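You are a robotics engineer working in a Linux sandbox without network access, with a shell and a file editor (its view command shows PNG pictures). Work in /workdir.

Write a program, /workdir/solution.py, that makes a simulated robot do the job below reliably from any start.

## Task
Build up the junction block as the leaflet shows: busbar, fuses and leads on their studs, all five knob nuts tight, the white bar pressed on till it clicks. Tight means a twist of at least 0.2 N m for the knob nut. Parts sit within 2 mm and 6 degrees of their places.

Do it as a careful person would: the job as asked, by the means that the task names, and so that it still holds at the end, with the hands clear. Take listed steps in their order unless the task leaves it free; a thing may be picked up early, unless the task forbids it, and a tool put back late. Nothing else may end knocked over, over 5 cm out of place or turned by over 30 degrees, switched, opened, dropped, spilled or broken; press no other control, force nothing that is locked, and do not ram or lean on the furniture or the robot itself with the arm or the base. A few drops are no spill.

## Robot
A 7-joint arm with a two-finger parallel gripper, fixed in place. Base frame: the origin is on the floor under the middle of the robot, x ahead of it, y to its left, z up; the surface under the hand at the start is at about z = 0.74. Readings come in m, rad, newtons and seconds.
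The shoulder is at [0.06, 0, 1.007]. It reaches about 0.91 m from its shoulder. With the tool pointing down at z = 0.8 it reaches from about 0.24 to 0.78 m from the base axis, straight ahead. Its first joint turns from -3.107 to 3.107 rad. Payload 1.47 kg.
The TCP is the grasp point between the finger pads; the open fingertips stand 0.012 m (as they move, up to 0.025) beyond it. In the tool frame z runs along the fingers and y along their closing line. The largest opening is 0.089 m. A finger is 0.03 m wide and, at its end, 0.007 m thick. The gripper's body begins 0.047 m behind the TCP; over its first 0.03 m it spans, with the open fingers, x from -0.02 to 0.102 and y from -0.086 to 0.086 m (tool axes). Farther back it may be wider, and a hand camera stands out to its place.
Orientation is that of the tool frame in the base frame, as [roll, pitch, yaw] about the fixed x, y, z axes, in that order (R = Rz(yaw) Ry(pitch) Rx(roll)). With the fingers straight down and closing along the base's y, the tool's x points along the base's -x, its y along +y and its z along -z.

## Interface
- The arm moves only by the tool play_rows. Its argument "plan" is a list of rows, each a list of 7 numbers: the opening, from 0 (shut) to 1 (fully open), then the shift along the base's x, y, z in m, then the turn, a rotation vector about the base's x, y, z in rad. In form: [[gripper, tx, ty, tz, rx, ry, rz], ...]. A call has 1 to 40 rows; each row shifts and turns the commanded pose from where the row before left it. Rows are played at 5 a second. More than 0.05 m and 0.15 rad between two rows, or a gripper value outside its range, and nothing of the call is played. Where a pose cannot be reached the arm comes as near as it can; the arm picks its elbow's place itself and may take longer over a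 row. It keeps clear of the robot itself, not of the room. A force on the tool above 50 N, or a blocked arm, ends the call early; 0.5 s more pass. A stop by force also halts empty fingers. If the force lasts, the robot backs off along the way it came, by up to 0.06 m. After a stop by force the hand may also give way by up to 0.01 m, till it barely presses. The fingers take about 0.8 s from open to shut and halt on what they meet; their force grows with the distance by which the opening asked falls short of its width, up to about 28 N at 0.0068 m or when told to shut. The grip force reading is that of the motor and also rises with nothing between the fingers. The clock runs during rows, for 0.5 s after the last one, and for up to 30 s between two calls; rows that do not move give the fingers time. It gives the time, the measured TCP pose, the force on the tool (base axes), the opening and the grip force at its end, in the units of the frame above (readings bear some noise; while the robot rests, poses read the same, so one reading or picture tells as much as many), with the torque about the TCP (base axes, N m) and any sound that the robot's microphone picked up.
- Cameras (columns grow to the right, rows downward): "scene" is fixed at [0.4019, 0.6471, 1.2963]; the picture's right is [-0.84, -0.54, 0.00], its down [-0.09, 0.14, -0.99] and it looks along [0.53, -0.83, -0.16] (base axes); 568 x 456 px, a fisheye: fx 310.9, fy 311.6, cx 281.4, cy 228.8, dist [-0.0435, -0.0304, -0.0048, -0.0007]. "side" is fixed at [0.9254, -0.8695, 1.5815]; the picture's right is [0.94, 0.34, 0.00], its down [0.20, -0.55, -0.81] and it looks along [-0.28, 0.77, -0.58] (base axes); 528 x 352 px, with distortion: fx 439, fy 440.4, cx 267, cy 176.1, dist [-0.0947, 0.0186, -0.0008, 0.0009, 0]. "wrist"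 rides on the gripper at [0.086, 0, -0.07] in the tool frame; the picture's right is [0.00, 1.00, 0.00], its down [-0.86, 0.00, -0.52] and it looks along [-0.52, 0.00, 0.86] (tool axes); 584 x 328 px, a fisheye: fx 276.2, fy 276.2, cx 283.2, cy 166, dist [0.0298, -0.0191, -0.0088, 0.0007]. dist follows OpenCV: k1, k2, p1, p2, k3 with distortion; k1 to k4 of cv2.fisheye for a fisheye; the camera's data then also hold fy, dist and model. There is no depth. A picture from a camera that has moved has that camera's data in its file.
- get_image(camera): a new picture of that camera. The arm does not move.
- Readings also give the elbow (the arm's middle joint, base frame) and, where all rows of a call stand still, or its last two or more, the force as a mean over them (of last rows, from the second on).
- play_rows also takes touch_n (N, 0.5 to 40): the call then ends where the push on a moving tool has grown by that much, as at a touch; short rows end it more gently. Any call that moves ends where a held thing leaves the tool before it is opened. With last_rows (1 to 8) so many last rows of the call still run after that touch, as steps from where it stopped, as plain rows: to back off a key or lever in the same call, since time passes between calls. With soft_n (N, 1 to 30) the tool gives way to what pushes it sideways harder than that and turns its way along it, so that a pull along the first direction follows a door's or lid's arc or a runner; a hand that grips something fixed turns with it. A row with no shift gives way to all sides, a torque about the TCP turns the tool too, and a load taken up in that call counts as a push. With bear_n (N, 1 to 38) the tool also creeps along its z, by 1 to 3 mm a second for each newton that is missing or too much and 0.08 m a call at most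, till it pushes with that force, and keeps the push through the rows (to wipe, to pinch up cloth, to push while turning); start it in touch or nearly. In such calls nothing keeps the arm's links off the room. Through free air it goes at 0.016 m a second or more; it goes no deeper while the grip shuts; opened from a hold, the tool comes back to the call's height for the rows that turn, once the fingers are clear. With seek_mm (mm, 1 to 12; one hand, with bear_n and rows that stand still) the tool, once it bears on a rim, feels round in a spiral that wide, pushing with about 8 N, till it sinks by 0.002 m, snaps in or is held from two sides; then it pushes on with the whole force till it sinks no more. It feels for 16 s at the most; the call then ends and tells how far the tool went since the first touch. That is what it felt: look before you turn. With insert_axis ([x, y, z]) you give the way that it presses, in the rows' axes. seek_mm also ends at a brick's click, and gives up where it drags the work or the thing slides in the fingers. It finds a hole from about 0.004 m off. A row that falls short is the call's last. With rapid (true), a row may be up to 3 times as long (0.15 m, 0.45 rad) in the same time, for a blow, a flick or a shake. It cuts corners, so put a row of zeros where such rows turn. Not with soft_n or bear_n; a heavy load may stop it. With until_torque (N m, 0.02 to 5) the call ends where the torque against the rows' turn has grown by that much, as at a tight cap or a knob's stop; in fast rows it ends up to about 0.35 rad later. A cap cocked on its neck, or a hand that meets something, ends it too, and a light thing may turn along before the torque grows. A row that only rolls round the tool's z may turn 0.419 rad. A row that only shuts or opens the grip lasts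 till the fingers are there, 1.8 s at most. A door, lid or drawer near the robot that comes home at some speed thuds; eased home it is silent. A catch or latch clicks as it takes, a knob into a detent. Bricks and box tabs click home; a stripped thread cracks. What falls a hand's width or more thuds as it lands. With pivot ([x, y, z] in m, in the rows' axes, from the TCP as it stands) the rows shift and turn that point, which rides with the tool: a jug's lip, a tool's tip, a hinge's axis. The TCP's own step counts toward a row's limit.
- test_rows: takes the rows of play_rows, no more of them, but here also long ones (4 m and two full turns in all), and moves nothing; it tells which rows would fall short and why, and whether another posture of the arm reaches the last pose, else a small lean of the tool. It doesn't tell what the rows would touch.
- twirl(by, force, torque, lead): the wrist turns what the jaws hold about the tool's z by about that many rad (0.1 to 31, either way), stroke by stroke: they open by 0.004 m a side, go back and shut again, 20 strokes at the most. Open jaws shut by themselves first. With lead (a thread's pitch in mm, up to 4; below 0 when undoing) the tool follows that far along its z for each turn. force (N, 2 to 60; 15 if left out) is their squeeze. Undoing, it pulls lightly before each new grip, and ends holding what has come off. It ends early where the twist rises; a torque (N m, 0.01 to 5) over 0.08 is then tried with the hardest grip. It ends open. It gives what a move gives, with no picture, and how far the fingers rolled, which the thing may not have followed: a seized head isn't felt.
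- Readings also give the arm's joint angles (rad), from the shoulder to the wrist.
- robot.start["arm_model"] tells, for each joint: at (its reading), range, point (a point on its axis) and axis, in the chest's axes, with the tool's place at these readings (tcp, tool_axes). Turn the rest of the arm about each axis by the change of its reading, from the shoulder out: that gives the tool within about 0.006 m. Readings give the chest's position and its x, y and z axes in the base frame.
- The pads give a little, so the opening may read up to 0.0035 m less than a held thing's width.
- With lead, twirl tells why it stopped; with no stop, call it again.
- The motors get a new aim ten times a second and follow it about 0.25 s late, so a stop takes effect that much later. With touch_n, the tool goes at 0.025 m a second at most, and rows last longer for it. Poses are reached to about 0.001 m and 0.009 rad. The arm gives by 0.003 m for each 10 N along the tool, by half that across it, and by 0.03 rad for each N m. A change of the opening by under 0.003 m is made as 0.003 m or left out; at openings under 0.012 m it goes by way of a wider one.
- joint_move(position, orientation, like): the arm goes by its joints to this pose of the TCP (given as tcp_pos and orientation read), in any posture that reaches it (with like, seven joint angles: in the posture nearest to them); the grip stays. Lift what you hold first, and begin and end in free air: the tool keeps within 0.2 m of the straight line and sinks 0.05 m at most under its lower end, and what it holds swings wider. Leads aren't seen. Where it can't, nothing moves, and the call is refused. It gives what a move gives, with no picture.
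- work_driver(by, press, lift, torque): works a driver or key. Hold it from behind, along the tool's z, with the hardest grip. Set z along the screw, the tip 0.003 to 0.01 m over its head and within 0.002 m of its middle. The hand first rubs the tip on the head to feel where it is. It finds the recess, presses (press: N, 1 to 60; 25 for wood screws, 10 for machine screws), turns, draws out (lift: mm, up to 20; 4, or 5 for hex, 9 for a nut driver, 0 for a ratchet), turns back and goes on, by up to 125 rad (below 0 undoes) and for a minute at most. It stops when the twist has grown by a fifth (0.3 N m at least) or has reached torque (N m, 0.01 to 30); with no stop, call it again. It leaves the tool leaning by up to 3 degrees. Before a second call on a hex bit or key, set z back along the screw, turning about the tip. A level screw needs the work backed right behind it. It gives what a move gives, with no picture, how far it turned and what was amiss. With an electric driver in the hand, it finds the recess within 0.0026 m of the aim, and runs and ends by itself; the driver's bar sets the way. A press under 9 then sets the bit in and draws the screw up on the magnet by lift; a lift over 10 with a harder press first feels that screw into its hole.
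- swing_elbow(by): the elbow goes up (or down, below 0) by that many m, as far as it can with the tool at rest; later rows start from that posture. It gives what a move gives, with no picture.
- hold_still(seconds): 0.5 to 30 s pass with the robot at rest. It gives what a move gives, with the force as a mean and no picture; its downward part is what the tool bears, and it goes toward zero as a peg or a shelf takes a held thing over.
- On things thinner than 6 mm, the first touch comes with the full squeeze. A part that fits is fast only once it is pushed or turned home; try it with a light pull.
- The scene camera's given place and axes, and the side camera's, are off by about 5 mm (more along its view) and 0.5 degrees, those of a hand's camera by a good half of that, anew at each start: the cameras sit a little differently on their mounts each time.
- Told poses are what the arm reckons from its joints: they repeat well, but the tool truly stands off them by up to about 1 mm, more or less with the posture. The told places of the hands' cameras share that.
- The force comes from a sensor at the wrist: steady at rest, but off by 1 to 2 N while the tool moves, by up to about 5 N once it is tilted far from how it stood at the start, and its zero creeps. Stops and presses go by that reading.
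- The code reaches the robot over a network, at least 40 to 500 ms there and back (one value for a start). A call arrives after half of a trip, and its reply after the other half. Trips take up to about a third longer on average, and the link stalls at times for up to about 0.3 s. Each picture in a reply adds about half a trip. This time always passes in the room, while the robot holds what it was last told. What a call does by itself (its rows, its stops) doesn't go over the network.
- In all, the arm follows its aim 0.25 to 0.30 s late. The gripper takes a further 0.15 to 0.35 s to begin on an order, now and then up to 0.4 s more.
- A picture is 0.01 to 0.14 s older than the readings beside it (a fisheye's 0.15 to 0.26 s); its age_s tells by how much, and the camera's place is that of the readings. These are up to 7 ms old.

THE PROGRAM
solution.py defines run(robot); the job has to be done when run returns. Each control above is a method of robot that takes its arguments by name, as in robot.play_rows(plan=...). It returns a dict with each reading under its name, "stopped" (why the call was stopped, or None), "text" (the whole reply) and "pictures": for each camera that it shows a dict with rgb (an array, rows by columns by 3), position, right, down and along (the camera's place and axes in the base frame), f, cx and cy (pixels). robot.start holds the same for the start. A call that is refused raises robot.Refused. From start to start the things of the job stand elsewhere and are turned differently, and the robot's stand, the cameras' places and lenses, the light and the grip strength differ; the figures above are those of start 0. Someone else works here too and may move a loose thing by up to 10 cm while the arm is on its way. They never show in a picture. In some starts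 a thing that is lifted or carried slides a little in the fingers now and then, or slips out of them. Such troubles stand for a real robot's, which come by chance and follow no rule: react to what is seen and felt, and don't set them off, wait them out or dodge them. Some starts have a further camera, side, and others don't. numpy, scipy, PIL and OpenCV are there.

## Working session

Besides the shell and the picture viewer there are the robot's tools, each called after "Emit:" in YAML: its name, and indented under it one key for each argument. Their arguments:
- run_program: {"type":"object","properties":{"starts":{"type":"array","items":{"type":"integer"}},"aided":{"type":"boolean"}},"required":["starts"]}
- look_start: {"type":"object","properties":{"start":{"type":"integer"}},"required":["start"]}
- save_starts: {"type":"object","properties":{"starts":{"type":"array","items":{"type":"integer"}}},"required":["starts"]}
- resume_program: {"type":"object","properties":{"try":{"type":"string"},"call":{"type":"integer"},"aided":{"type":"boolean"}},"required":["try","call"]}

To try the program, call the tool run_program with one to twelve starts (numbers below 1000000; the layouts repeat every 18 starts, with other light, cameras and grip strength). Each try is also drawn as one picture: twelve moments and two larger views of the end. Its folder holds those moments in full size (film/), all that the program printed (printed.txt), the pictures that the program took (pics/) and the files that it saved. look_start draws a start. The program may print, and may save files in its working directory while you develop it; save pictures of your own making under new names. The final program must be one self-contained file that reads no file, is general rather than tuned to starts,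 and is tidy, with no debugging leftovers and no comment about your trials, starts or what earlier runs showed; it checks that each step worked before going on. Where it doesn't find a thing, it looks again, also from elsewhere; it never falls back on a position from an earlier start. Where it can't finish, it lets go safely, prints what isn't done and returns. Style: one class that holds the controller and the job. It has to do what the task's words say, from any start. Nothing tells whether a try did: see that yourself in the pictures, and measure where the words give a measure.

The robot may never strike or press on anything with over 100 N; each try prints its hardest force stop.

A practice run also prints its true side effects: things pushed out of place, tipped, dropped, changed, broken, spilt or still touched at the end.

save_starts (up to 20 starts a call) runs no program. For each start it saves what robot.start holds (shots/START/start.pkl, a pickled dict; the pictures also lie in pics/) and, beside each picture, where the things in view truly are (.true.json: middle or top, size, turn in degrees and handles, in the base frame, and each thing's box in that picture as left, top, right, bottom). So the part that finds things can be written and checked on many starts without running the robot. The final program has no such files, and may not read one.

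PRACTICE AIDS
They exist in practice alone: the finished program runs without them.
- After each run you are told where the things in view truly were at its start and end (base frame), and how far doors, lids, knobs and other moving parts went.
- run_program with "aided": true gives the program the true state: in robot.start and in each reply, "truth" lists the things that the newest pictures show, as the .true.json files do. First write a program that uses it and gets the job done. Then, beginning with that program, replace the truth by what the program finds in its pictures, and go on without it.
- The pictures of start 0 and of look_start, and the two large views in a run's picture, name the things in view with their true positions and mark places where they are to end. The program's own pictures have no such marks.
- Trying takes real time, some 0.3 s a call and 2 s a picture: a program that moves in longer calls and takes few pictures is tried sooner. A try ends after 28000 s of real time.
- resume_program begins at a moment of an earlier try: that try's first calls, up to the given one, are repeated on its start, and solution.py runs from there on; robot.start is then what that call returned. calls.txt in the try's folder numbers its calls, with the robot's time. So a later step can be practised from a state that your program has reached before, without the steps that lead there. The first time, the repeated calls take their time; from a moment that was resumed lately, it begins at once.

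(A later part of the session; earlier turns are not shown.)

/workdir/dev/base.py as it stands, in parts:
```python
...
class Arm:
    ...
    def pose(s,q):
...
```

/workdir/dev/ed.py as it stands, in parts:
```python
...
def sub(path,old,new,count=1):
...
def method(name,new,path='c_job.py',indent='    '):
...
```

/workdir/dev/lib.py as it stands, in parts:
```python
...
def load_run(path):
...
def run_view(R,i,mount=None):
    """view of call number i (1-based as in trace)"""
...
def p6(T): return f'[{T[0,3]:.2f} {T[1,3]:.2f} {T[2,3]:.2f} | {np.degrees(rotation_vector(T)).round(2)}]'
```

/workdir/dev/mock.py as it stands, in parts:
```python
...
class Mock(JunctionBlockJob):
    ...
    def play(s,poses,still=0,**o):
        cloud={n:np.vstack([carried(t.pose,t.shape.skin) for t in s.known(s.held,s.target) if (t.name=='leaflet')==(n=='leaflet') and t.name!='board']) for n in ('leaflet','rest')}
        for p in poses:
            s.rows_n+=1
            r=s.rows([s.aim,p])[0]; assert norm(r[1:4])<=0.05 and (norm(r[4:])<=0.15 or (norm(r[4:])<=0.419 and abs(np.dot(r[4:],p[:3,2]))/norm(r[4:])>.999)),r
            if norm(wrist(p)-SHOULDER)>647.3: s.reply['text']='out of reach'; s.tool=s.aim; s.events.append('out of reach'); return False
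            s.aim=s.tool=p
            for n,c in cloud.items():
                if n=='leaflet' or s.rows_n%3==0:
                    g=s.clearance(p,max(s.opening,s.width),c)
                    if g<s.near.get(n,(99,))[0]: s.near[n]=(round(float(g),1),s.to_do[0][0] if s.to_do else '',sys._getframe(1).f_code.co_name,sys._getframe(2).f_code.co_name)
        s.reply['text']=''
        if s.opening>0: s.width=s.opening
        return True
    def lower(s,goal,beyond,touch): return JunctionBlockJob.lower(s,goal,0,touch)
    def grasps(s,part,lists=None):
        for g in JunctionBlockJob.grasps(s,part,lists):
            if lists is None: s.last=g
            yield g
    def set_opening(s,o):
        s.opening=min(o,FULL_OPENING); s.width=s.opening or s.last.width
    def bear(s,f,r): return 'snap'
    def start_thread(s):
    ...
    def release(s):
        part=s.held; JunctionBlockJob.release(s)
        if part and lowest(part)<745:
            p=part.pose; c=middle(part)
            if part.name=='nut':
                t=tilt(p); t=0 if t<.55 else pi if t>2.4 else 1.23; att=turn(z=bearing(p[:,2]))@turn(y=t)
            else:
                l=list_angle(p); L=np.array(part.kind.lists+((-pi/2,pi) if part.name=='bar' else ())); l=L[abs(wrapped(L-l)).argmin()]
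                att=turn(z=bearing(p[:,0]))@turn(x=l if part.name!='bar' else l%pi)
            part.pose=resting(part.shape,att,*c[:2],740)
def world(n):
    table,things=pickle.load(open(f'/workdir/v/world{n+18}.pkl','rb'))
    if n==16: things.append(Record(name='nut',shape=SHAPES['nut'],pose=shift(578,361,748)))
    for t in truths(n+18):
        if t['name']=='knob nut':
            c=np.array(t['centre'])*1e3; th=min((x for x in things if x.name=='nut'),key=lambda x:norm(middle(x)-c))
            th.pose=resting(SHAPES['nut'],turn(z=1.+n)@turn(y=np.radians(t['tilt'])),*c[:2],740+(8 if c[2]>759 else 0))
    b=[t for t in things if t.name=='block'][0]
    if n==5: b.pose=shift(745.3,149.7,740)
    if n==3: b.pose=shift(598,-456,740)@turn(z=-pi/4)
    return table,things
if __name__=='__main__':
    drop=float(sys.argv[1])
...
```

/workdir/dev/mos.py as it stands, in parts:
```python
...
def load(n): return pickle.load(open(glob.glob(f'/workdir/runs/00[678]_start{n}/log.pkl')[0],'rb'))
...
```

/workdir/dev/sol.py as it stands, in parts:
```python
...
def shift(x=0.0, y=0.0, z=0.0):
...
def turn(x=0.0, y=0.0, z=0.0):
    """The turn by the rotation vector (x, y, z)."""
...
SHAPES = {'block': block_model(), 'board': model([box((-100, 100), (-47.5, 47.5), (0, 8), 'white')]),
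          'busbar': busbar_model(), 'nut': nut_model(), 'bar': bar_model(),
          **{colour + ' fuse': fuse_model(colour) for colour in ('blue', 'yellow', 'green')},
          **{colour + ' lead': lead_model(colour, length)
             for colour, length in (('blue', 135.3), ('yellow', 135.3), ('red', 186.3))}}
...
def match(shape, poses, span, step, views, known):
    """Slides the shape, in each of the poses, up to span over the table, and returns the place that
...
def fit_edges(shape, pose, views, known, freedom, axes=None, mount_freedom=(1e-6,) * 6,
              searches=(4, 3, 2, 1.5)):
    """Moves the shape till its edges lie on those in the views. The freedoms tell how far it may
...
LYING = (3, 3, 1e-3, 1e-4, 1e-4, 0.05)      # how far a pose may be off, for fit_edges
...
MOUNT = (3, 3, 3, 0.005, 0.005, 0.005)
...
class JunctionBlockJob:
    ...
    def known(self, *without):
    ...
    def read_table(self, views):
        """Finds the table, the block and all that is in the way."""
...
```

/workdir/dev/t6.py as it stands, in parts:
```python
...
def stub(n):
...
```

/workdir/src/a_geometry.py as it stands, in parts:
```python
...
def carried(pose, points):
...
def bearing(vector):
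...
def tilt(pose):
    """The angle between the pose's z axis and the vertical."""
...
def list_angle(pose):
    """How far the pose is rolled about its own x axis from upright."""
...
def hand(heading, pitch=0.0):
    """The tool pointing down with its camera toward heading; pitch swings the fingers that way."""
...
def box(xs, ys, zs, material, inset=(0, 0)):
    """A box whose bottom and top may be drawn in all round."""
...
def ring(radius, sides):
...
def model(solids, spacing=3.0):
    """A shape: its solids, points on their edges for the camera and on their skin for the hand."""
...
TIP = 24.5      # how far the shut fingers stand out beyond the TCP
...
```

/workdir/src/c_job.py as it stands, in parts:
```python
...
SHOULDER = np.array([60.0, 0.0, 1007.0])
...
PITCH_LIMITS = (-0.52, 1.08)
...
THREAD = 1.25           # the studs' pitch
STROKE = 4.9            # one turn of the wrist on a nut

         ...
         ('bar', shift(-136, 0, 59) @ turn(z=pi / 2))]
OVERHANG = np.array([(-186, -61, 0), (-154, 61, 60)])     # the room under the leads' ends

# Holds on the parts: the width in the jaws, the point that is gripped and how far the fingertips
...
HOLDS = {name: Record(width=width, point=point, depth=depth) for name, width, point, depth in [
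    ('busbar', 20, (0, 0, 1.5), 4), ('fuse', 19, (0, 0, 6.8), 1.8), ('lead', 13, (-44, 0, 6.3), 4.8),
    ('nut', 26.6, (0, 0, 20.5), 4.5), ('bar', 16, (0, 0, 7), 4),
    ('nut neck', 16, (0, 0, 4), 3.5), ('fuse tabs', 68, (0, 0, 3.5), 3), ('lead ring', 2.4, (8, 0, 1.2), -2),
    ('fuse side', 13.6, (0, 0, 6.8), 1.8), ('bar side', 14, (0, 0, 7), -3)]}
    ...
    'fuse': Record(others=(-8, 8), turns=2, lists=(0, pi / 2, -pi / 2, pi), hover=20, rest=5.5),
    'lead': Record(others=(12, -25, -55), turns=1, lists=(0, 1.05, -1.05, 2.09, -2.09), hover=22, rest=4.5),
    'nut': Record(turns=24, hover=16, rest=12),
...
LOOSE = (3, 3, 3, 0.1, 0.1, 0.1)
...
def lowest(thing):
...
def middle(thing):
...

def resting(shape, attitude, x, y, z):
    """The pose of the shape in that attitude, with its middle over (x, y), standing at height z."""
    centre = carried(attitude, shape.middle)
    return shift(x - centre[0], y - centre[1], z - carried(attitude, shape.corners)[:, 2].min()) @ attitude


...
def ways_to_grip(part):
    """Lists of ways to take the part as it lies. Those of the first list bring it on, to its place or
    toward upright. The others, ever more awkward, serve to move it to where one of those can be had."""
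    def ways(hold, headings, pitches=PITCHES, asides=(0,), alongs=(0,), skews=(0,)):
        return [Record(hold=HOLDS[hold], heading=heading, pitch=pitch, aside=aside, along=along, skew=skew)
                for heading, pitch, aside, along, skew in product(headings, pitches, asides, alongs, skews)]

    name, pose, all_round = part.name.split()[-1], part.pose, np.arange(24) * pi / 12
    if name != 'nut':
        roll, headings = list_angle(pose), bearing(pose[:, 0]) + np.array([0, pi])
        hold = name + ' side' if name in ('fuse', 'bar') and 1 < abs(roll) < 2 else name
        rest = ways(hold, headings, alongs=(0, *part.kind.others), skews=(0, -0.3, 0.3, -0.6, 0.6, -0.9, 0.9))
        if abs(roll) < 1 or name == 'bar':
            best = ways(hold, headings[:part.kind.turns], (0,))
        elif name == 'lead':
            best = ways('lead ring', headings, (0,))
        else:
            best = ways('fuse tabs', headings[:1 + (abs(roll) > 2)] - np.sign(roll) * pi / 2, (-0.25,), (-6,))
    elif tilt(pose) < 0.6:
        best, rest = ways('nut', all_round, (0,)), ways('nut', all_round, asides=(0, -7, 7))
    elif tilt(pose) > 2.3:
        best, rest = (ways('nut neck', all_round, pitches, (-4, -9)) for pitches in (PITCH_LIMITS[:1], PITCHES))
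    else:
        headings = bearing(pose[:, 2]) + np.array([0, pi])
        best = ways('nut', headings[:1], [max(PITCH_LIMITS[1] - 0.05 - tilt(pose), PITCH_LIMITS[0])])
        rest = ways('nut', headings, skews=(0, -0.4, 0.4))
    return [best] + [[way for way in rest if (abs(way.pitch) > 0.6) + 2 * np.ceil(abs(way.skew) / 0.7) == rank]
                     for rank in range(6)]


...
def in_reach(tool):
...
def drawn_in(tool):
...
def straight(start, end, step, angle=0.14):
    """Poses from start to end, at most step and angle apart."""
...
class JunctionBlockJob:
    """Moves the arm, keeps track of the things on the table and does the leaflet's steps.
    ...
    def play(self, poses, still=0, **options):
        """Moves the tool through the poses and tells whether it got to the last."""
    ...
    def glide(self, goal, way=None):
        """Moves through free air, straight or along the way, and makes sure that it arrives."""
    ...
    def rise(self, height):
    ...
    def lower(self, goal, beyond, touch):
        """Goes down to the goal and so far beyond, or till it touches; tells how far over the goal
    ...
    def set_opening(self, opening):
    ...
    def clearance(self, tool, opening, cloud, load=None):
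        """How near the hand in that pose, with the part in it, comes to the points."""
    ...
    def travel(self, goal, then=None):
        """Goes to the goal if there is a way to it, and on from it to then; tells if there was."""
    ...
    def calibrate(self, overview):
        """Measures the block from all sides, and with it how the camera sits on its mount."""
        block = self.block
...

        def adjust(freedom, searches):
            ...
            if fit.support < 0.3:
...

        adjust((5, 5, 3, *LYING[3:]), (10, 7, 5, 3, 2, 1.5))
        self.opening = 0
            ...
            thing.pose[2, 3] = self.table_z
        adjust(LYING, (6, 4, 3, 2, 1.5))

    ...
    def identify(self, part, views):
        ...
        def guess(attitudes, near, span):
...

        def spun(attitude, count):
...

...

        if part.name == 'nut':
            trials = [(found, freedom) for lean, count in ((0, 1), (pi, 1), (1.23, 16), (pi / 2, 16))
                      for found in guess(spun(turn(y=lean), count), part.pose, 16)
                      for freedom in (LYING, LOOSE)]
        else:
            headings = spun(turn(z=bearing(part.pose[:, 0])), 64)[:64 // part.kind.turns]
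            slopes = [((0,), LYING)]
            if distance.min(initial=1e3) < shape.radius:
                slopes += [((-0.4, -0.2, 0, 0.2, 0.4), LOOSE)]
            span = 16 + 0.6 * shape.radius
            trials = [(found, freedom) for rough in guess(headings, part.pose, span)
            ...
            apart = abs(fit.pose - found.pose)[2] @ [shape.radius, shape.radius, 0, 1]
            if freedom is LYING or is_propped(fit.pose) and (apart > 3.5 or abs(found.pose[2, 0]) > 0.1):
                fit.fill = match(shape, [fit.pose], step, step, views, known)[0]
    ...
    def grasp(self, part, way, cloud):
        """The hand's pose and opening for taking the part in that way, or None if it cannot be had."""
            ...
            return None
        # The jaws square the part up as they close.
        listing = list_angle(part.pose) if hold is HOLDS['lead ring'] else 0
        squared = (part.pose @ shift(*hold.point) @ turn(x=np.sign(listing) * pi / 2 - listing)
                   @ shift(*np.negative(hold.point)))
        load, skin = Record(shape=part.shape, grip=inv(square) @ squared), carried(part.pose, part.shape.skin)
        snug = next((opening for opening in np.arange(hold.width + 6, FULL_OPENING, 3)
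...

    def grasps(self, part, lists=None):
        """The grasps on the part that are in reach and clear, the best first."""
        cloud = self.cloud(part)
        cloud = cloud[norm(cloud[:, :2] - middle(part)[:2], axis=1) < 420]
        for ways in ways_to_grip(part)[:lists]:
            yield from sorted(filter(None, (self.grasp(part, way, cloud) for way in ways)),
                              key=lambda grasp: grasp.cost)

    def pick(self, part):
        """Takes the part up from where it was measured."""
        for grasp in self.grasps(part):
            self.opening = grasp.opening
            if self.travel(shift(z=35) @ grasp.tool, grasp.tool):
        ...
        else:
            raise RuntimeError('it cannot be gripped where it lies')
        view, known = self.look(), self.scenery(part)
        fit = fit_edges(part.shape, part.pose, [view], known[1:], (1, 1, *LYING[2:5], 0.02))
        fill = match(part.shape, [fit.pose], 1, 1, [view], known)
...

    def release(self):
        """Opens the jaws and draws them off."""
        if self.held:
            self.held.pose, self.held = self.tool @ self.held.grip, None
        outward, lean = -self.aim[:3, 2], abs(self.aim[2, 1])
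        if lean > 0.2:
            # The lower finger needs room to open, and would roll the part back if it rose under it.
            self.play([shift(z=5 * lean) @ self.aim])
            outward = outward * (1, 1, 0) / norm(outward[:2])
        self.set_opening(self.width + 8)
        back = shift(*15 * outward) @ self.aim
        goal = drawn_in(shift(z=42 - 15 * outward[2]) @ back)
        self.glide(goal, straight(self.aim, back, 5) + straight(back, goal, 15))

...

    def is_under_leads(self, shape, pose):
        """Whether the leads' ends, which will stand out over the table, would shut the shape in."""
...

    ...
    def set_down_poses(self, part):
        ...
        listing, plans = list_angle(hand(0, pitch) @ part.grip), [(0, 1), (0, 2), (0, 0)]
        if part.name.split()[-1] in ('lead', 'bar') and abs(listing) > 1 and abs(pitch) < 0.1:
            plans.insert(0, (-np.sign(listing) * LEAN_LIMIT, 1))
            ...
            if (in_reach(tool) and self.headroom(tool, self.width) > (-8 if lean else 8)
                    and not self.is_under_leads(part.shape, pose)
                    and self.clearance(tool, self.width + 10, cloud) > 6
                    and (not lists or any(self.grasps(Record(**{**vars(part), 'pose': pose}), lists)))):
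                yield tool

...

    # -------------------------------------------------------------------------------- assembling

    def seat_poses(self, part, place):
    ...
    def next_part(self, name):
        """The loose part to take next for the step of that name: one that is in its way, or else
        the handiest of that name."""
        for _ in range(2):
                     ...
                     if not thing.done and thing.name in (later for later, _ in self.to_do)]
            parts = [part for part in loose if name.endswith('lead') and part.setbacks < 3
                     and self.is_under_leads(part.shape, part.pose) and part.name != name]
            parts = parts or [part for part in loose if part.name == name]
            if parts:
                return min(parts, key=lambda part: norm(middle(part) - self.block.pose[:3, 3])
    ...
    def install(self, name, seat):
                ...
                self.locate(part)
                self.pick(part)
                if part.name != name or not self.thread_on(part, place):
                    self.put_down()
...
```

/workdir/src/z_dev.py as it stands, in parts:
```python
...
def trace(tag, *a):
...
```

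View /workdir/v/a.png

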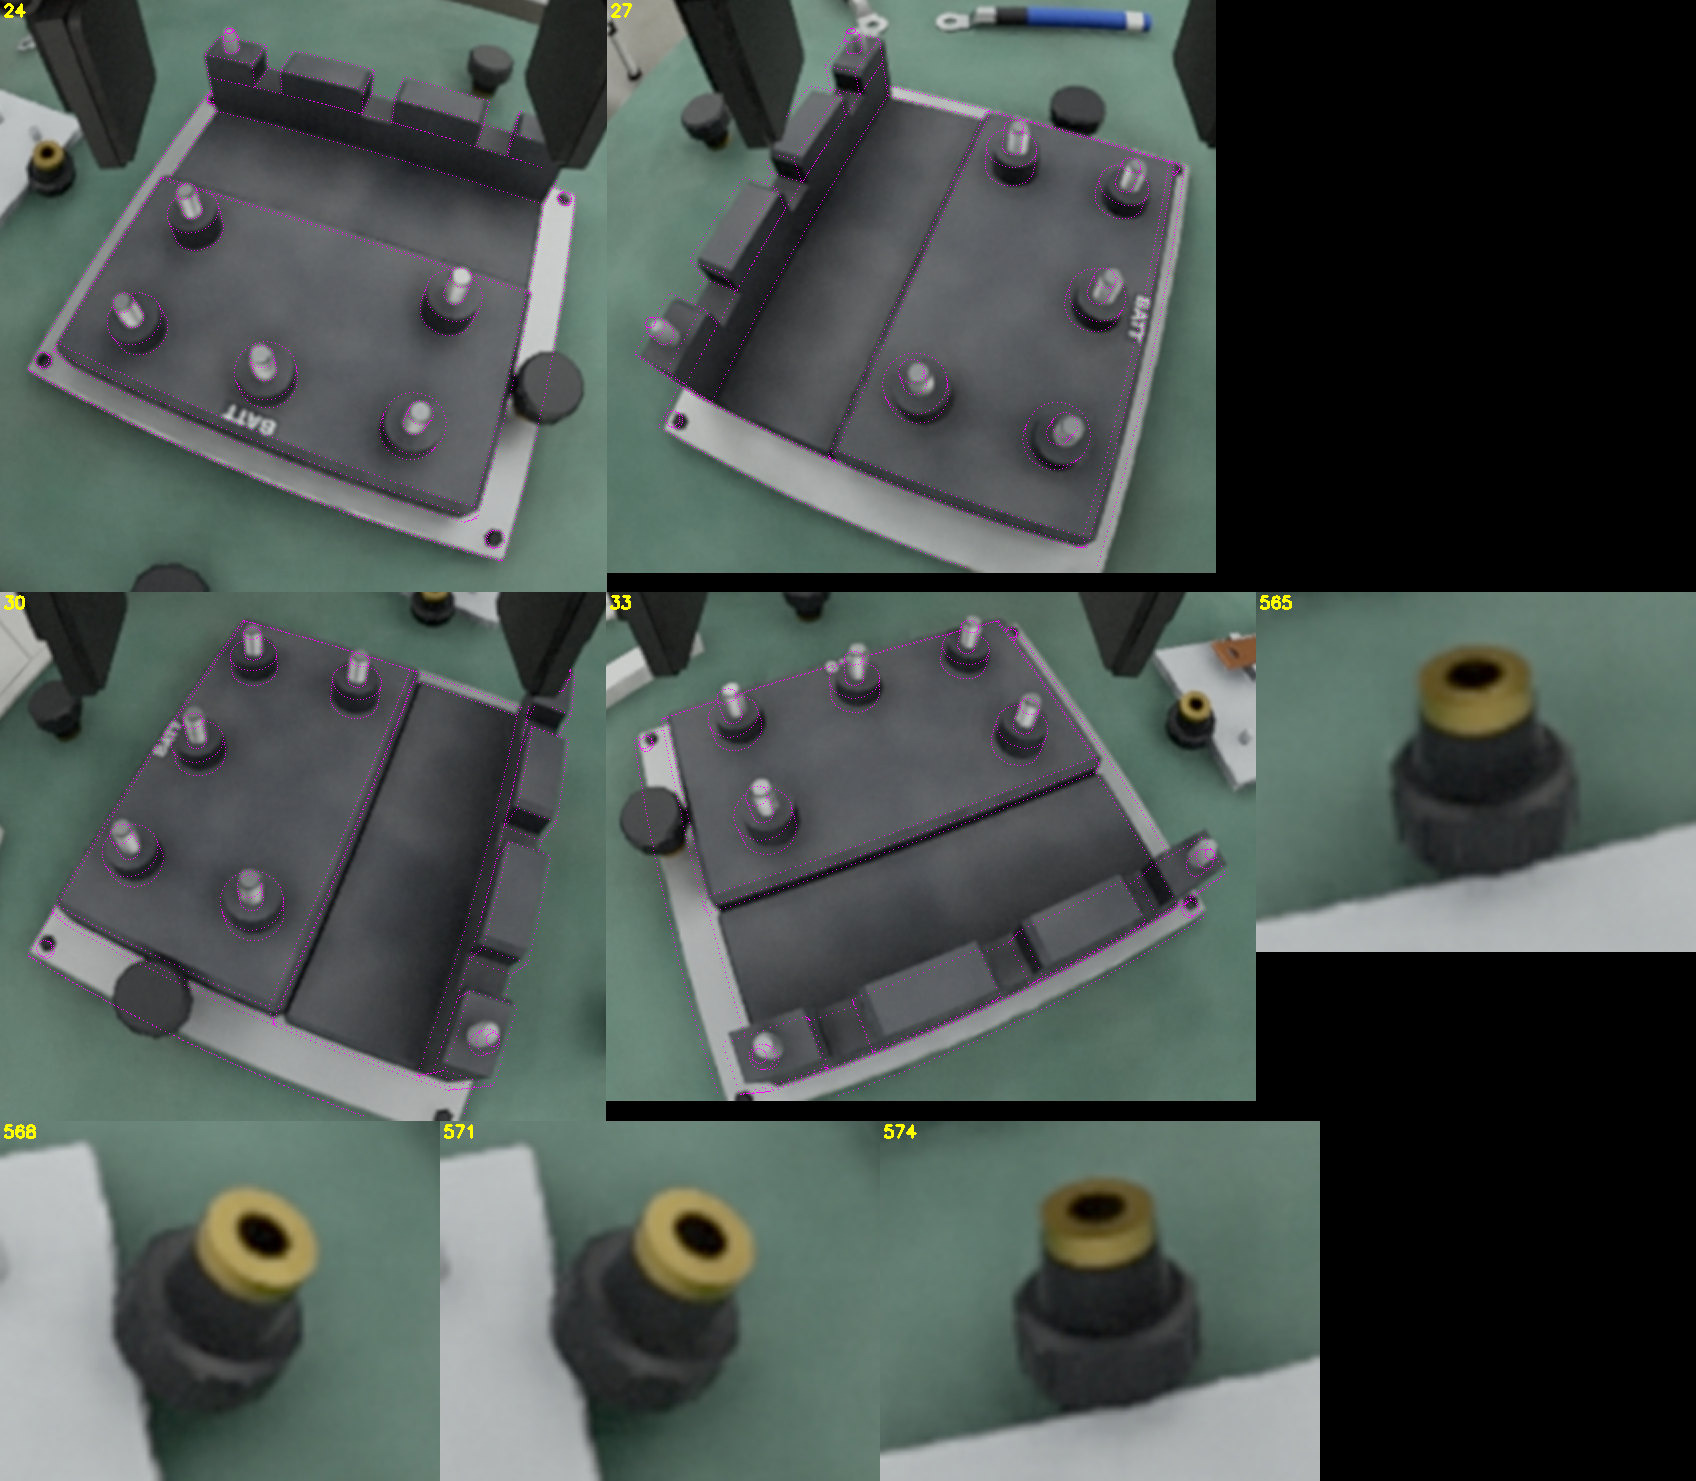

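```bash
cd /workdir/dev; cat t6.py | head -30; cat > cal.py <<'E'
from lib import *
from t6 import stub
sol.trace=lambda *a:None
def setup(p):
    R=pickle.load(open(p+'/log.pkl','rb')); L=R['log']
    k=next(i for i,e in enumerate(L) if e[0]=='play_rows' and e[1].get('touch_n'))
    idx=[i+1 for i,e in enumerate(L[:k]) if e[0]=='get_image']
    V=[run_view(R,i,np.eye(4)) for i in idx]
    J=stub(0); J.table_z=740.; J.things=[]; J.read_table(V[:-4])
    return R,J,V
if __name__=='__main__':
  out={}
  for p in sorted(glob.glob('/workdir/runs/019_*')+glob.glob('/workdir/runs/024_*')+glob.glob('/workdir/runs/018_*')):
    R,J,V=setup(p); b=J.block
    out[p]=(R['table'],b.pose,J.known(b),V,R['mount'],R['state']['block'].pose)
    fit=fit_edges(b.shape,b.pose,V,J.known(b),(5,5,3,*LYING[3:]),mount_freedom=MOUNT,searches=(10,7,5,3,2,1.5))
    print(p[-7:],len(V),p6(b.pose),'->',p6(fit.pose),p6(fit.mount),'%.2f'%fit.support,'| tz',round(R['table'],1),flush=True)
    pickle.dump(out[p],open(f'/workdir/v/cal_{p[-11:]}.pkl','wb')); out={}
E
OMP_NUM_THREADS=1 python cal.py
```

```text
from lib import *
def stub(n):
    st=pickle.load(open(f'/workdir/shots/{n%18}/start.pkl','rb'))
    return JunctionBlockJob(Record(start=st))
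def compare(J,n):
    out=[]
    for t in truths(n):
        nm=t['name']; key={'copper busbar':'busbar','knob nut':'nut','white clamp bar':'bar','nut board':'board'}.get(nm,' '.join(nm.split()[::2]))
        c=[th for th in J.things if th.name==key]
        if not c: out.append(f'MISSING {key}'); continue
        d=min(norm(middle(th)[:2]-np.array(t['centre'][:2])*1e3) for th in c)
        if d>3.5: out.append(f'{key} {d:.1f}')
    return out
if __name__=='__main__':
  ims=[]
  for n in map(int,sys.argv[1:]):
    V,L=survey(n); J=stub(n); t=time.time(); J.read_table(V); t1=time.time(); J.find_parts(V)
    print(n,'%.1f %.1f'%(t1-t,time.time()-t1),'block',J.block.pose[:2,3],np.degrees(bearing(J.block.pose[:,0])).round(1),len(J.things),sum(t.name=='clutter' for t in J.things),compare(J,n))
    pickle.dump((J.table,J.things),open(f'/workdir/v/world{n}.pkl','wb'))
    v=min(V,key=lambda v:norm(project(v,J.block.pose[:3,3])-[283,120])); ims.append(label(overlay(v,J.things,sc=1.5,crop=False,known=J.things),n))
  tile(ims)
start16 11 [494.41 421.45 740.00 | [-0.    0.   44.94]] -> [492.61 421.59 741.45 | [-0.   -0.   45.02]] [-1.10 1.49 -2.25 | [ 0.1  -0.03 -0.14]] 0.57 | tz 740.1
_start6 11 [594.85 -4.38 740.00 | [ 0.    0.   -0.21]] -> [595.27 -0.95 741.91 | [ 0.    0.   -0.05]] [-1.42 1.53 -0.76 | [ 0.25 -0.19  0.12]] 0.55 | tz 740.1Traceback (most recent call last):
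  File "/workdir/dev/cal.py", line 18, in <module>
    pickle.dump(out[p],open(f'/workdir/v/cal_{p[-11:]}.pkl','wb')); out={}
                       ~~~~^^^^^^^^^^^^^^^^^^^^^^^^^^^^^^^^^^^^^^
FileNotFoundError: [Errno 2] No such file or directory: '/workdir/v/cal_/018_start6.pkl'
```

```bash
cd /workdir/dev; sed -i "s|cal_{p\[-11:\]}|cal_{p.split(\"start\")[1]}|" cal.py; rm -f ../v/cal_*; OMP_NUM_THREADS=1 python cal.py; du -sh ../v/cal_44.pkl; df -h /workdir | tail -1
```

```text
start16 11 [494.41 421.45 740.00 | [-0.    0.   44.94]] -> [492.61 421.59 741.45 | [-0.   -0.   45.02]] [-1.10 1.49 -2.25 | [ 0.1  -0.03 -0.14]] 0.57 | tz 740.1
_start6 11 [594.85 -4.38 740.00 | [ 0.    0.   -0.21]] -> [595.27 -0.95 741.91 | [ 0.    0.   -0.05]] [-1.42 1.53 -0.76 | [ 0.25 -0.19  0.12]] 0.55 | tz 740.1
start36 11 [632.68 276.56 740.00 | [ 0.    0.   44.89]] -> [632.12 279.41 741.84 | [ 0.   -0.   45.03]] [-4.03 1.36 -1.36 | [ 0.42  0.13 -0.13]] 0.49 | tz 739.9
start37 11 [564.53 -279.41 740.00 | [ -0.    -0.   -44.86]] -> [562.86 -279.75 740.77 | [ -0.    -0.   -44.97]] [0.22 0.33 -1.82 | [-0.11  0.03  0.12]] 0.55 | tz 740.1
start38 11 [565.89 -281.29 740.00 | [ -0.   -0.  -44.9]] -> [562.20 -280.55 739.39 | [ -0.     0.   -44.95]] [-0.27 2.19 5.39 | [-0.13  0.21 -0.17]] 0.52 | tz 739.4
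start39 11 [600.73 -455.40 740.00 | [  0.    -0.   -45.09]] -> [597.66 -455.40 740.25 | [ -0.     0.   -44.95]] [-0.56 3.84 -3.16 | [0.13 0.19 0.06]] 0.58 | tz 739.9
start41 11 [747.76 152.48 740.00 | [-0.    0.    0.07]] -> [746.03 150.54 741.04 | [-0.   -0.    0.05]] [0.16 1.34 -6.09 | [-0.09  0.07 -0.12]] 0.54 | tz 739.9
start43 11 [600.19 -313.86 740.00 | [ -0.     0.   -44.73]] -> [598.44 -315.25 741.57 | [ -0.    -0.   -44.96]] [0.88 0.73 -2.89 | [0.09 0.05 0.32]] 0.52 | tz 740.2
start46 11 [597.86 -311.60 740.00 | [  0.     0.   -45.08]] -> [598.00 -314.90 740.28 | [  0.     0.   -45.04]] [2.84 1.78 0.69 | [ 0.41  0.08 -0.21]] 0.51 | tz 739.4
start47 11 [631.86 -276.33 740.00 | [ -0.     0.   -45.02]] -> [633.27 -279.57 740.87 | [  0.     0.   -44.97]] [0.91 -1.23 -3.78 | [0.23 0.22 0.01]] 0.56 | tz 740.5
start36 11 [631.85 277.36 740.00 | [ 0.   0.  44.9]] -> [632.67 279.99 741.03 | [-0.   -0.   44.97]] [-3.08 -0.35 -1.07 | [ 0.26  0.02 -0.14]] 0.51 | tz 739.9
start39 11 [600.59 -455.15 740.00 | [  0.    -0.   -45.03]] -> [597.59 -455.44 739.92 | [  0.     0.   -44.96]] [-0.58 3.54 -2.86 | [0.09 0.19 0.04]] 0.58 | tz 739.9
start40 11 [600.64 -387.19 740.00 | [  0.    -0.   -45.17]] -> [597.15 -385.61 740.26 | [ -0.     0.   -45.02]] [1.47 0.71 2.66 | [-0.15 -0.02 -0.41]] 0.55 | tz 739.7
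start41 11 [747.38 151.77 740.00 | [-0.    0.    0.05]] -> [746.10 150.55 741.12 | [-0.   -0.    0.04]] [0.10 1.55 -6.18 | [-0.06  0.07 -0.11]] 0.55 | tz 739.9
start42 11 [593.09 -2.08 740.00 | [ 0.  0. -0.]] -> [594.80 -0.68 741.43 | [0.   0.   0.01]] [0.44 0.64 -6.15 | [ 0.24 -0.25 -0.44]] 0.59 | tz 739.4
start44 11 [638.27 -273.89 740.00 | [  0.     0.   -44.75]] -> [634.06 -275.93 741.78 | [  0.    -0.   -44.71]] [2.07 1.82 -4.92 | [-0.31  0.1  -0.16]] 0.42 | tz 740.7
start45 11 [600.27 -311.88 740.00 | [ -0.    -0.   -45.01]] -> [596.63 -315.02 741.28 | [ -0.    -0.   -45.09]] [3.12 1.75 1.71 | [ 0.08  0.1  -0.1 ]] 0.51 | tz 740.1
start48 11 [527.21 -382.46 740.00 | [ -0.     0.   -45.19]] -> [527.55 -386.35 741.19 | [ -0.     0.   -45.06]] [-0.56 2.06 -4.42 | [ 0.23  0.35 -0.27]] 0.56 | tz 739.7
25M	../v/cal_44.pkl
/dev/vda        252G  5.1G   77G   7% /
```

```bash
cd /workdir/dev; cat > cal2.py <<'E'
from lib import *
rng=np.random.default_rng(0)
sh=SHAPES['block']; FREE=(5,5,3,*LYING[3:])
def moved(V,m): return [Record(**{**vars(v),'camera':v.camera@m}) for v in V]
def s0(p,V,k): return fit_edges(sh,p,V,k,FREE,mount_freedom=MOUNT,searches=(10,7,5,3,2,1.5))
def s1(p,V,k): return fit_edges(sh,p,V,k,FREE,mount_freedom=MOUNT,searches=(14,14,10,10,10,7,7,7,5,5,5,3,3,2,1.5))
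def s2(p,V,k):
    f=fit_edges(sh,p,V[:-4],k,FREE,mount_freedom=MOUNT,searches=(6,6,4,4,3,2))
    g=s0(f.pose,moved(V,f.mount),k); g.mount=f.mount@g.mount; return g
def s3(p,V,k):
    f=match(sh,[p],12,1,V[-4:],k)[0]
    return s1(f.pose,V,k)
for n in sys.argv[1:]:
    tz,p0,known,V,mount,ref=pickle.load(open(f'/workdir/v/cal_{n}.pkl','rb'))
    cases=[(p0,V)]+[(shift(*rng.normal(0,4,2))@p0,moved(V,shift(*rng.normal(0,2,3))@turn(*rng.normal(0,.003,3)))) for _ in range(5)]
    for s in (s0,s1,s2,s3):
        t=time.time(); F=[s(p,W,known) for p,W in cases]
        print(n,s.__name__,[round(float(f.support),2) for f in F],p6(F[0].pose),'%.1fs'%((time.time()-t)/6),flush=True)
E
(OMP_NUM_THREADS=1 python cal2.py 44 36 45 > /tmp/c1 & OMP_NUM_THREADS=1 python cal2.py 46 38 47 > /tmp/c2; wait); cat /tmp/c1 /tmp/c2
```

```text
44 s0 [0.42, 0.46, 0.55, 0.45, 0.41, 0.42] [634.06 -275.93 741.78 | [  0.    -0.   -44.71]] 1.6s
44 s1 [0.54, 0.54, 0.55, 0.54, 0.54, 0.54] [634.10 -279.98 740.88 | [  0.     0.   -45.03]] 3.9s
44 s2 [0.55, 0.55, 0.55, 0.55, 0.55, 0.55] [634.11 -279.98 740.84 | [  0.     0.   -45.02]] 2.4s
44 s3 [0.54, 0.54, 0.54, 0.54, 0.54, 0.54] [634.10 -279.97 740.83 | [  0.     0.   -45.03]] 4.9s
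36 s0 [0.51, 0.4, 0.52, 0.52, 0.44, 0.44] [632.67 279.99 741.03 | [-0.   -0.   44.97]] 1.4s
36 s1 [0.52, 0.51, 0.52, 0.52, 0.52, 0.52] [632.72 280.04 741.03 | [-0.    0.   44.97]] 3.8s
36 s2 [0.52, 0.22, 0.52, 0.52, 0.52, 0.52] [632.70 280.03 740.96 | [-0.   -0.   44.97]] 1.7s
36 s3 [0.52, 0.52, 0.52, 0.52, 0.52, 0.52] [632.72 280.04 741.03 | [-0.    0.   44.97]] 4.8s
45 s0 [0.51, 0.56, 0.4, 0.56, 0.55, 0.5] [596.63 -315.02 741.28 | [ -0.    -0.   -45.09]] 1.1s
45 s1 [0.56, 0.56, 0.55, 0.56, 0.55, 0.56] [597.62 -315.33 740.82 | [ -0.     0.   -45.04]] 3.3s
45 s2 [0.56, 0.56, 0.56, 0.56, 0.56, 0.56] [597.63 -315.32 740.66 | [ -0.     0.   -45.03]] 2.1s
45 s3 [0.56, 0.56, 0.5, 0.56, 0.56, 0.56] [597.62 -315.33 740.79 | [ -0.     0.   -45.04]] 4.7s
46 s0 [0.51, 0.51, 0.51, 0.51, 0.5, 0.51] [598.00 -314.90 740.28 | [  0.     0.   -45.04]] 1.5s
46 s1 [0.51, 0.5, 0.51, 0.51, 0.5, 0.51] [598.00 -314.91 740.31 | [  0.     0.   -45.04]] 3.9s
46 s2 [0.5, 0.5, 0.4, 0.5, 0.5, 0.5] [598.02 -314.91 740.28 | [  0.    -0.   -45.04]] 2.2s
46 s3 [0.51, 0.51, 0.51, 0.51, 0.51, 0.51] [598.00 -314.91 740.25 | [  0.     0.   -45.04]] 4.8s
38 s0 [0.52, 0.53, 0.36, 0.52, 0.52, 0.39] [562.20 -280.55 739.39 | [ -0.     0.   -44.95]] 1.3s
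38 s1 [0.52, 0.53, 0.51, 0.52, 0.52, 0.51] [562.20 -280.56 739.43 | [ -0.     0.   -44.95]] 3.6s
38 s2 [0.53, 0.53, 0.53, 0.53, 0.53, 0.53] [562.23 -280.54 739.50 | [ -0.     0.   -44.93]] 1.6s
38 s3 [0.52, 0.53, 0.53, 0.52, 0.53, 0.53] [562.21 -280.55 739.39 | [ -0.     0.   -44.94]] 4.3s
47 s0 [0.56, 0.56, 0.42, 0.56, 0.56, 0.56] [633.27 -279.57 740.87 | [  0.     0.   -44.97]] 1.4s
47 s1 [0.56, 0.56, 0.57, 0.56, 0.56, 0.56] [633.32 -279.62 740.61 | [  0.     0.   -44.98]] 3.3s
47 s2 [0.56, 0.56, 0.56, 0.56, 0.56, 0.56] [633.35 -279.62 740.63 | [  0.     0.   -44.96]] 2.3s
47 s3 [0.56, 0.56, 0.56, 0.56, 0.56, 0.56] [633.34 -279.63 740.62 | [  0.     0.   -44.98]] 4.8s
```

```bash
cd /workdir/dev; cat ed.py; cat > e1.py <<'E'
from ed import *
C='/workdir/src/c_job.py'; A='/workdir/src/a_geometry.py'
sub(C,"adjust((5, 5, 3, *LYING[3:]), (10, 7, 5, 3, 2, 1.5))","adjust((5, 5, 3, *LYING[3:]), np.repeat((14, 10, 7, 5, 3, 2), 3))")
sub(C,"adjust(LYING, (6, 4, 3, 2, 1.5))","adjust(LYING, np.repeat((6, 4, 3, 2, 1.5), 2))")
sub(C,"""OVERHANG = np.array([(-186, -61, 0), (-154, 61, 60)])     # the room under the leads' ends
""","""BUILT_UP = model([box((-70, 20), (-75, 75), (30, 82), 'any'),      # the room that the parts will take
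                  box((-195, -70), (-70, 70), (0, 66), 'any')], 6.0)
""")
sub(C,""" ('lead ring', 2.4, (8, 0, 1.2), -2),""","")
sub(C,"lists=(0, 1.05, -1.05, 2.09, -2.09)","lists=np.arange(-2, 4) * pi / 3")
sub(C,"best = ways('lead ring', headings, (0,))","best = []")
sub(C,"""    elif tilt(pose) < 0.6:
        best, rest = ways('nut', all_round, (0,)), ways('nut', all_round, asides=(0, -7, 7))
    elif tilt(pose) > 2.3:
        best, rest = (ways('nut neck', all_round, pitches, (-4, -9)) for pitches in (PITCH_LIMITS[:1], PITCHES))
    else:
        headings = bearing(pose[:, 2]) + np.array([0, pi])
        best = ways('nut', headings[:1], [max(PITCH_LIMITS[1] - 0.05 - tilt(pose), PITCH_LIMITS[0])])
        rest = ways('nut', headings, skews=(0, -0.4, 0.4))
""","""    else:
        all_round = bearing(pose[:, 2]) + np.arange(24) * pi / 12
        headings = all_round if np.sin(tilt(pose)) < 0.15 else all_round[::12]
        if tilt(pose) < 0.7:
            best, rest = ways('nut', headings, (0,)), ways('nut', all_round, asides=(0, -7, 7))
        elif tilt(pose) > 2.3:
            best = ways('nut neck', headings, PITCH_LIMITS[:1], (-4, -9))
            rest = ways('nut neck', all_round, asides=(-4, -9))
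        else:
            best = ways('nut', headings[:1], [max(PITCH_LIMITS[1] - 0.05 - tilt(pose), PITCH_LIMITS[0])])
            rest = ways('nut', headings, skews=(0, -0.4, 0.4))
""")
sub(C,"name, pose, all_round = part.name.split()[-1], part.pose, np.arange(24) * pi / 12","name, pose = part.name.split()[-1], part.pose")
sub(C,"""        # The jaws square the part up as they close.
        listing = list_angle(part.pose) if hold is HOLDS['lead ring'] else 0
        squared = (part.pose @ shift(*hold.point) @ turn(x=np.sign(listing) * pi / 2 - listing)
                   @ shift(*np.negative(hold.point)))
""","""        # The jaws square a leaning nut up as they close.
        askew = np.cross(square[:3, 1], part.pose[:3, 2]) * (square[:, 1] @ part.pose[:, 2])
        squared = shift(*point) @ turn(*askew * (part.name == 'nut')) @ shift(*-point) @ part.pose
""")
sub(C,"""        if part.name == 'nut':
            trials = [(found, freedom) for lean, count in ((0, 1), (pi, 1), (1.23, 16), (pi / 2, 16))
                      for found in guess(spun(turn(y=lean), count), part.pose, 16)
                      for freedom in (LYING, LOOSE)]
        else:
            headings = spun(turn(z=bearing(part.pose[:, 0])), 64)[:64 // part.kind.turns]
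            slopes = [((0,), LYING)]
            if distance.min(initial=1e3) < shape.radius:
                slopes += [((-0.4, -0.2, 0, 0.2, 0.4), LOOSE)]
""","""        may_lean = distance.min(initial=1e3) < shape.radius
        if part.name == 'nut':
            leans = [(lean, LYING) for lean in (0, pi, 1.23, pi / 2)]
            leans += [(lean, LOOSE) for lean in (0.35, 0.9, 1.4, 1.9, pi - 0.35) if may_lean]
            trials = [(found, freedom) for lean, freedom in leans
                      for found in guess(spun(turn(y=lean), 16 if lean % pi else 1), part.pose, 16)]
        else:
            headings = spun(turn(z=bearing(part.pose[:, 0])), 64)[:64 // part.kind.turns]
            slopes = [((0,), LYING)] + [((-0.4, -0.2, 0, 0.2, 0.4), LOOSE)] * int(may_lean)
""")
sub(C,"or abs(found.pose[2, 0]) > 0.1):","or abs(found.pose[2, 0]) > 0.1):")
method('grasps','''
def grasps(self, part, lists=None):
    """The grasps on the part that are in reach and clear, the best first. Given a number of lists
    of ways, only those from them that will stay clear while the block is built up."""
    cloud = self.cloud(part)
    if lists:
        cloud = np.vstack([cloud, carried(self.block.pose, BUILT_UP.skin)])
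    cloud = cloud[norm(cloud[:, :2] - middle(part)[:2], axis=1) < 420]
    for ways in ways_to_grip(part)[:lists]:
        yield from sorted(filter(None, (self.grasp(part, way, cloud) for way in ways)),
                          key=lambda grasp: grasp.cost)
''')
method('release','''
def release(self):
    """Opens the jaws and draws them off."""
    if self.held:
        self.held.pose, self.held = self.tool @ self.held.grip, None
    outward, leaning = -self.aim[:3, 2], abs(self.aim[2, 1]) > 0.2
    if leaning:     # the lower finger would roll the part back if it rose under it
        outward = outward * (1, 1, 0) / norm(outward[:2])
    self.set_opening(self.width + (5 if leaning else 8))
    back = shift(*15 * outward) @ self.aim
    goal = drawn_in(shift(z=42 - 15 * outward[2]) @ back)
    self.glide(goal, straight(self.aim, back, 5) + straight(back, goal, 15))
''')
method('is_under_leads','''
def is_shut_in(self, part):
    """Whether the part can be had now, but hardly once the block is built up."""
    return (norm(middle(part) - middle(self.block)) < 200 + part.shape.radius
            and not any(self.grasps(part, 2)) and any(self.grasps(part)))
''')
sub(C,"""                    and not self.is_under_leads(part.shape, pose)
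""","")
sub(C,"any(self.grasps(Record(**{**vars(part), 'pose': pose}), lists))","any(self.grasps(placed(part, pose), lists))")
sub(C,"if part.name.split()[-1] in ('lead', 'bar') and abs(listing) > 1","if part.name == 'bar' and abs(listing) > 1")
sub(C,"""def resting(shape""","""def placed(thing, pose):
    return Record(**{**vars(thing), 'pose': pose})


def resting(shape""")
sub(C,"""    def grasps(self, part, lists=None):""","""    def grasps(self, part, lists=None):""")
sub(C,"""        cloud = self.cloud(part)
        if lists:""","""        cloud = self.cloud(part)
        if lists:""")
sub(C,"""            parts = [part for part in loose if name.endswith('lead') and part.setbacks < 3
                     and self.is_under_leads(part.shape, part.pose) and part.name != name]
            parts = parts or [part for part in loose if part.name == name]
""","""            parts = [part for part in loose if part.setbacks < 3 and self.is_shut_in(part)]
            parts = parts or [part for part in loose if part.name == name]
""")
sub(C,'''one that is in its way, or else
        the handiest of that name."""''','''one that would get shut in, or
        else the handiest of that name."""''')
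sub(C,"""                self.pick(part)
                if part.name""","""                if self.roll_upright(part):
                    continue
                self.pick(part)
                if part.name""")
sub(C,"""        else:
            raise RuntimeError('it cannot be gripped where it lies')
""","""        else:
            self.drag_out(part)
            raise RuntimeError('it could not be gripped where it lay')
""")
sub(C,"""    # -------------------------------------------------------------------------------- assembling
""",'''    def wipe(self, part, point, move, attitudes, follows=1.0):
        """Sets the shut fingertips on the part and draws them along, so that it follows by that
        share of the move; tells whether there was room for it."""
        cloud, skin = self.cloud(part), carried(part.pose, part.shape.skin)
        gaps = cKDTree(cloud[cloud[:, 2] > lowest(part) + 2]).query(
            skin + np.linspace(0, follows, 6)[:, None, None] * move, distance_upper_bound=6)[0].min(1)
        if gaps.min() < min(gaps[0] - 0.5, 5):
            return False
        for attitude in attitudes:
            tool = shift(*point) @ attitude @ shift(15 * np.sign(attitude[2, 0].round(2)), 0, -TIP)
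            if all(in_reach(pose) and self.clearance(pose, 0, cloud) > 2 for pose in (tool, shift(*move) @ tool)):
                self.opening = 0
                if self.travel(shift(z=30) @ tool, tool):
                    trace('wipe', self.lower(tool, 5, 2), self)
                    self.play(straight(self.aim, shift(*move) @ self.aim, 1.5), still=2, bear_n=3)
                    trace('wiped', (self.tool - tool)[:3, 3], self)
                    self.aim, part.pose = self.tool, shift(*follows * move) @ part.pose
                    self.rise(35)
                    return True
        return False

    def roll_upright(self, part):
        """Rolls a lead that lies on its side or back onto its ring's face; tells whether it did."""
        listing, heading = list_angle(part.pose), bearing(part.pose[:, 0]) + pi / 2
        if not part.name.endswith('lead') or abs(listing) < 0.6 or lowest(part) > self.table_z + 3:
            return False
        move = 2 * CABLE * listing * np.array([np.cos(heading), np.sin(heading), 0])
        point = carried(part.pose, (part.shape.middle[0], 0, CABLE)) + (0, 0, CABLE) - move / 4
        return self.wipe(part, point, move, [hand(heading), hand(heading + pi)], 0.5)

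    def drag_out(self, part):
        """Drags the part toward where it can be gripped, if there is such a place near by."""
        skin = carried(part.pose, part.shape.skin)
        top = skin[skin[:, 2] > skin[:, 2].max() - 1]
        point = top[norm(top - top.mean(0), axis=1).argmin()]
        attitudes = [hand(bearing(point - SHOULDER) + roll, pitch)
                     for pitch in PITCHES for roll in np.arange(-2.4, 2.5, 0.3)]
        for length, (x, y) in product((25, 50, 90), ring(1, 12)):
            move = length * np.array([x, y, 0])
            if any(self.grasps(placed(part, shift(*move) @ part.pose), 3)) and self.wipe(part, point, move, attitudes):
                return

    # -------------------------------------------------------------------------------- assembling
''')
sub(C,"STROKE = 4.9 ","CABLE = 6.3             # the leads' radius\nSTROKE = 4.9 ")
E
python e1.py; grep -n "def cloud" -A6 ../src/c_job.py; grep -n "def known" -A3 ../src/c_job.py
```

```text
import re
def sub(path,old,new,count=1):
    p='/workdir/src/'+path; s=open(p).read()
    assert s.count(old)>=1,('missing',old[:70])
    assert count!=1 or s.count(old)==1,('multiple',old[:70])
    open(p,'w').write(s.replace(old,new))
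def method(name,new,path='c_job.py',indent='    '):
    p='/workdir/src/'+path; s=open(p).read()
    m=re.search(r'^'+indent+r'def '+name+r'\(.*?(?=^\n+(?:'+indent+r'def |'+indent+r'# ---|def |class |# ---|[A-Z_]+ =)|\Z)',s,re.S|re.M)
    assert m,name
    open(p,'w').write(s[:m.start()]+(new.strip('\n')+'\n' if new else '')+s[m.end()+(0 if new else 1):])
247:    def cloud(self, without=None):
248-        """Points on the skin of all that the hand has to keep clear of."""
249-        points = np.vstack([np.zeros((0, 3))] + [carried(thing.pose, thing.shape.skin)
250-                                                 for thing in self.known(without, self.held)])
251-        return points[points[:, 2] > self.table_z + 1]
252-
253-    def clearance(self, tool, opening, cloud, load=None):
330:    def known(self, *without):
331-        return [thing for thing in self.things if all(thing is not other for other in without)]
332-
333-    def scenery(self, *without):Traceback (most recent call last):
  File "/workdir/dev/e1.py", line 3, in <module>
    sub(C,"adjust((5, 5, 3, *LYING[3:]), (10, 7, 5, 3, 2, 1.5))","adjust((5, 5, 3, *LYING[3:]), np.repeat((14, 10, 7, 5, 3, 2), 3))")
    ~~~^^^^^^^^^^^^^^^^^^^^^^^^^^^^^^^^^^^^^^^^^^^^^^^^^^^^^^^^^^^^^^^^^^^^^^^^^^^^^^^^^^^^^^^^^^^^^^^^^^^^^^^^^^^^^^^^^^^^^^^^^^^^^^
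  File "/workdir/dev/ed.py", line 3, in sub
    p='/workdir/src/'+path; s=open(p).read()
                              ~~~~^^^
FileNotFoundError: [Errno 2] No such file or directory: '/workdir/src//workdir/src/c_job.py'
```

```bash
cd /workdir/dev; python - <<'E'
s=open('ed.py').read()
s=s.replace("    assert m,name\n","    assert m,name\n    if indent and new.strip('\\n').startswith('def'):\n        import textwrap; new=textwrap.indent(new,indent)\n")
open('ed.py','w').write(s)
s=open('e1.py').read()
s=s.replace("C='/workdir/src/c_job.py'; A='/workdir/src/a_geometry.py'","C='c_job.py'")
s=s.replace('''def grasps(self, part, lists=None):
    """The grasps on the part that are in reach and clear, the best first. Given a number of lists
    of ways, only those from them that will stay clear while the block is built up."""
    cloud = self.cloud(part)
    if lists:
''','''def grasps(self, part, pose=None, lists=None):
    """The grasps on the part that are in reach and clear, the best first. Given a pose, those from
    the first lists of ways that will be had there while the block is built up."""
    cloud = self.cloud(part)
    if pose is not None:
        part = Record(**{**vars(part), 'pose': pose})
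''')
s=s.replace("not any(self.grasps(part, 2))","not any(self.grasps(part, part.pose, 2))").replace("any(self.grasps(placed(part, pose), lists))","any(self.grasps(part, pose, lists))").replace("self.grasps(placed(part, shift(*move) @ part.pose), 3)","self.grasps(part, shift(*move) @ part.pose, 3)")
a=s.index('sub(C,"""def resting(shape"""'); b=s.index('sub(C,"""            parts = [part for part in loose if name.endswith')
s=s[:a]+s[b:]
open('e1.py','w').write(s)
s=open('mock.py').read()
s=s.replace("def grasps(s,part,lists=None):","def grasps(s,part,pose=None,lists=None):").replace("JunctionBlockJob.grasps(s,part,lists)","JunctionBlockJob.grasps(s,part,pose,lists)")
s=s.replace("    def bear(s,f,r)","""    def roll_upright(s,part):
        if not JunctionBlockJob.roll_upright(s,part): return False
        s.events.append('roll'); part.pose=resting(part.shape,turn(z=bearing(part.pose[:,0])),*middle(part)[:2],740); return True
    def drag_out(s,part):
        p=part.pose; JunctionBlockJob.drag_out(s,part); s.events.append(f'drag {part.name} {norm(p-part.pose):.0f}')
    def bear(s,f,r)""")
s=s.replace("s.width=s.opening or s.last.width","s.width=s.opening or getattr(s,'last',Record(width=0)).width")
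s=s.replace("L=np.array(part.kind.lists+(","L=np.array(tuple(part.kind.lists)+(")
s=s.replace("        if s.opening>0: s.width=s.opening\n","        if s.opening>0 or not s.held and sys._getframe(1).f_code.co_name=='glide': s.width=s.opening\n")
s=s.replace("    return table,things\n","    if n==4:\n        R=load_run('024_start40')['state']; b.pose=R['block'].pose; things=[t for t in things if t.name!='leaflet']+[t for t in R['things'] if t.name=='leaflet']\n    return table,things\n")
open('mock.py','w').write(s)
E
cp ../src/c_job.py ../old/c_job_before_e1.py; python e1.py && (OMP_NUM_THREADS=1 python mock.py 0 0 1 2 3 4 5 6 7 8 > /tmp/m1 2>&1 & OMP_NUM_THREADS=1 python mock.py 0 9 10 11 12 13 14 15 16 17 > /tmp/m2 2>&1; wait); cat /tmp/m1 /tmp/m2 | cut -c1-260
```

```text
0 OK picks 17 {'rest': (2.1, 'blue fuse', 'lower', 'lower'), 'leaflet': (7.9, 'red lead', 'glide', 'travel')} {} 55s
1 OK picks 15 {'rest': (0.0, 'busbar', 'lower', 'lower'), 'leaflet': (0.0, 'nut', 'glide', 'travel')} {} 27s
2 OK picks 15 {'leaflet': (5.8, 'blue lead', 'glide', 'travel'), 'rest': (1.5, 'busbar', 'lower', 'lower')} {} 39s
3 OK picks 16 {'rest': (2.5, 'busbar', 'lower', 'lower'), 'leaflet': (23.5, 'nut', 'lower', 'lower')} {} 35s
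4 OK picks 17 {'leaflet': (0.0, 'busbar', 'glide', 'travel'), 'rest': (0.0, 'busbar', 'lower', 'lower')} {} 31s
5 OK picks 19 {'leaflet': (0.0, 'nut', 'start_thread', 'thread_on'), 'rest': (0.0, 'busbar', 'lower', 'lower')} {} 64s
6 OK picks 12 {'rest': (0.0, 'busbar', 'lower', 'lower'), 'leaflet': (0.0, 'bar', 'glide', 'travel')} {} 57s
7 OK picks 16 {'rest': (0.0, 'busbar', 'lower', 'lower'), 'leaflet': (15.1, 'blue fuse', 'glide', 'travel')} {} 26s
8 OK picks 19 {'rest': (0.0, 'busbar', 'lower', 'lower'), 'leaflet': (6.2, 'blue fuse', 'glide', 'travel')} {} 131s
9 OK picks 13 {'rest': (0.0, 'busbar', 'lower', 'lower'), 'leaflet': (14.7, 'nut', 'glide', 'travel')} {} 23s
10 OK picks 14 {'rest': (1.5, 'busbar', 'lower', 'lower'), 'leaflet': (30.6, 'bar', 'lower', 'lower')} {} 23s
11 OK picks 14 {'rest': (0.0, 'busbar', 'lower', 'lower'), 'leaflet': (9.4, 'nut', 'glide', 'travel')} {} 24s
12 OK picks 12 {'rest': (0.0, 'busbar', 'lower', 'lower'), 'leaflet': (13.7, 'nut', 'glide', 'travel')} {} 22s
13 OK picks 16 {'rest': (0.0, 'busbar', 'lower', 'lower'), 'leaflet': (6.4, 'nut', 'lower', 'lower')} {} 27s
14 OK picks 15 {'rest': (1.5, 'busbar', 'lower', 'lower'), 'leaflet': (6.5, 'nut', 'glide', 'travel')} {} 30s
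15 OK picks 15 {'rest': (1.5, 'busbar', 'lower', 'lower'), 'leaflet': (16.5, 'nut', 'lower', 'lower')} {} 70s
16 OK picks 15 {'rest': (0.0, 'busbar', 'lower', 'lower'), 'leaflet': (8.5, 'nut', 'lower', 'lower')} {} 29s
17 OK picks 14 {'rest': (0.0, 'busbar', 'lower', 'lower'), 'leaflet': (24.1, 'nut', 'glide', 'travel')} {} 24s
```

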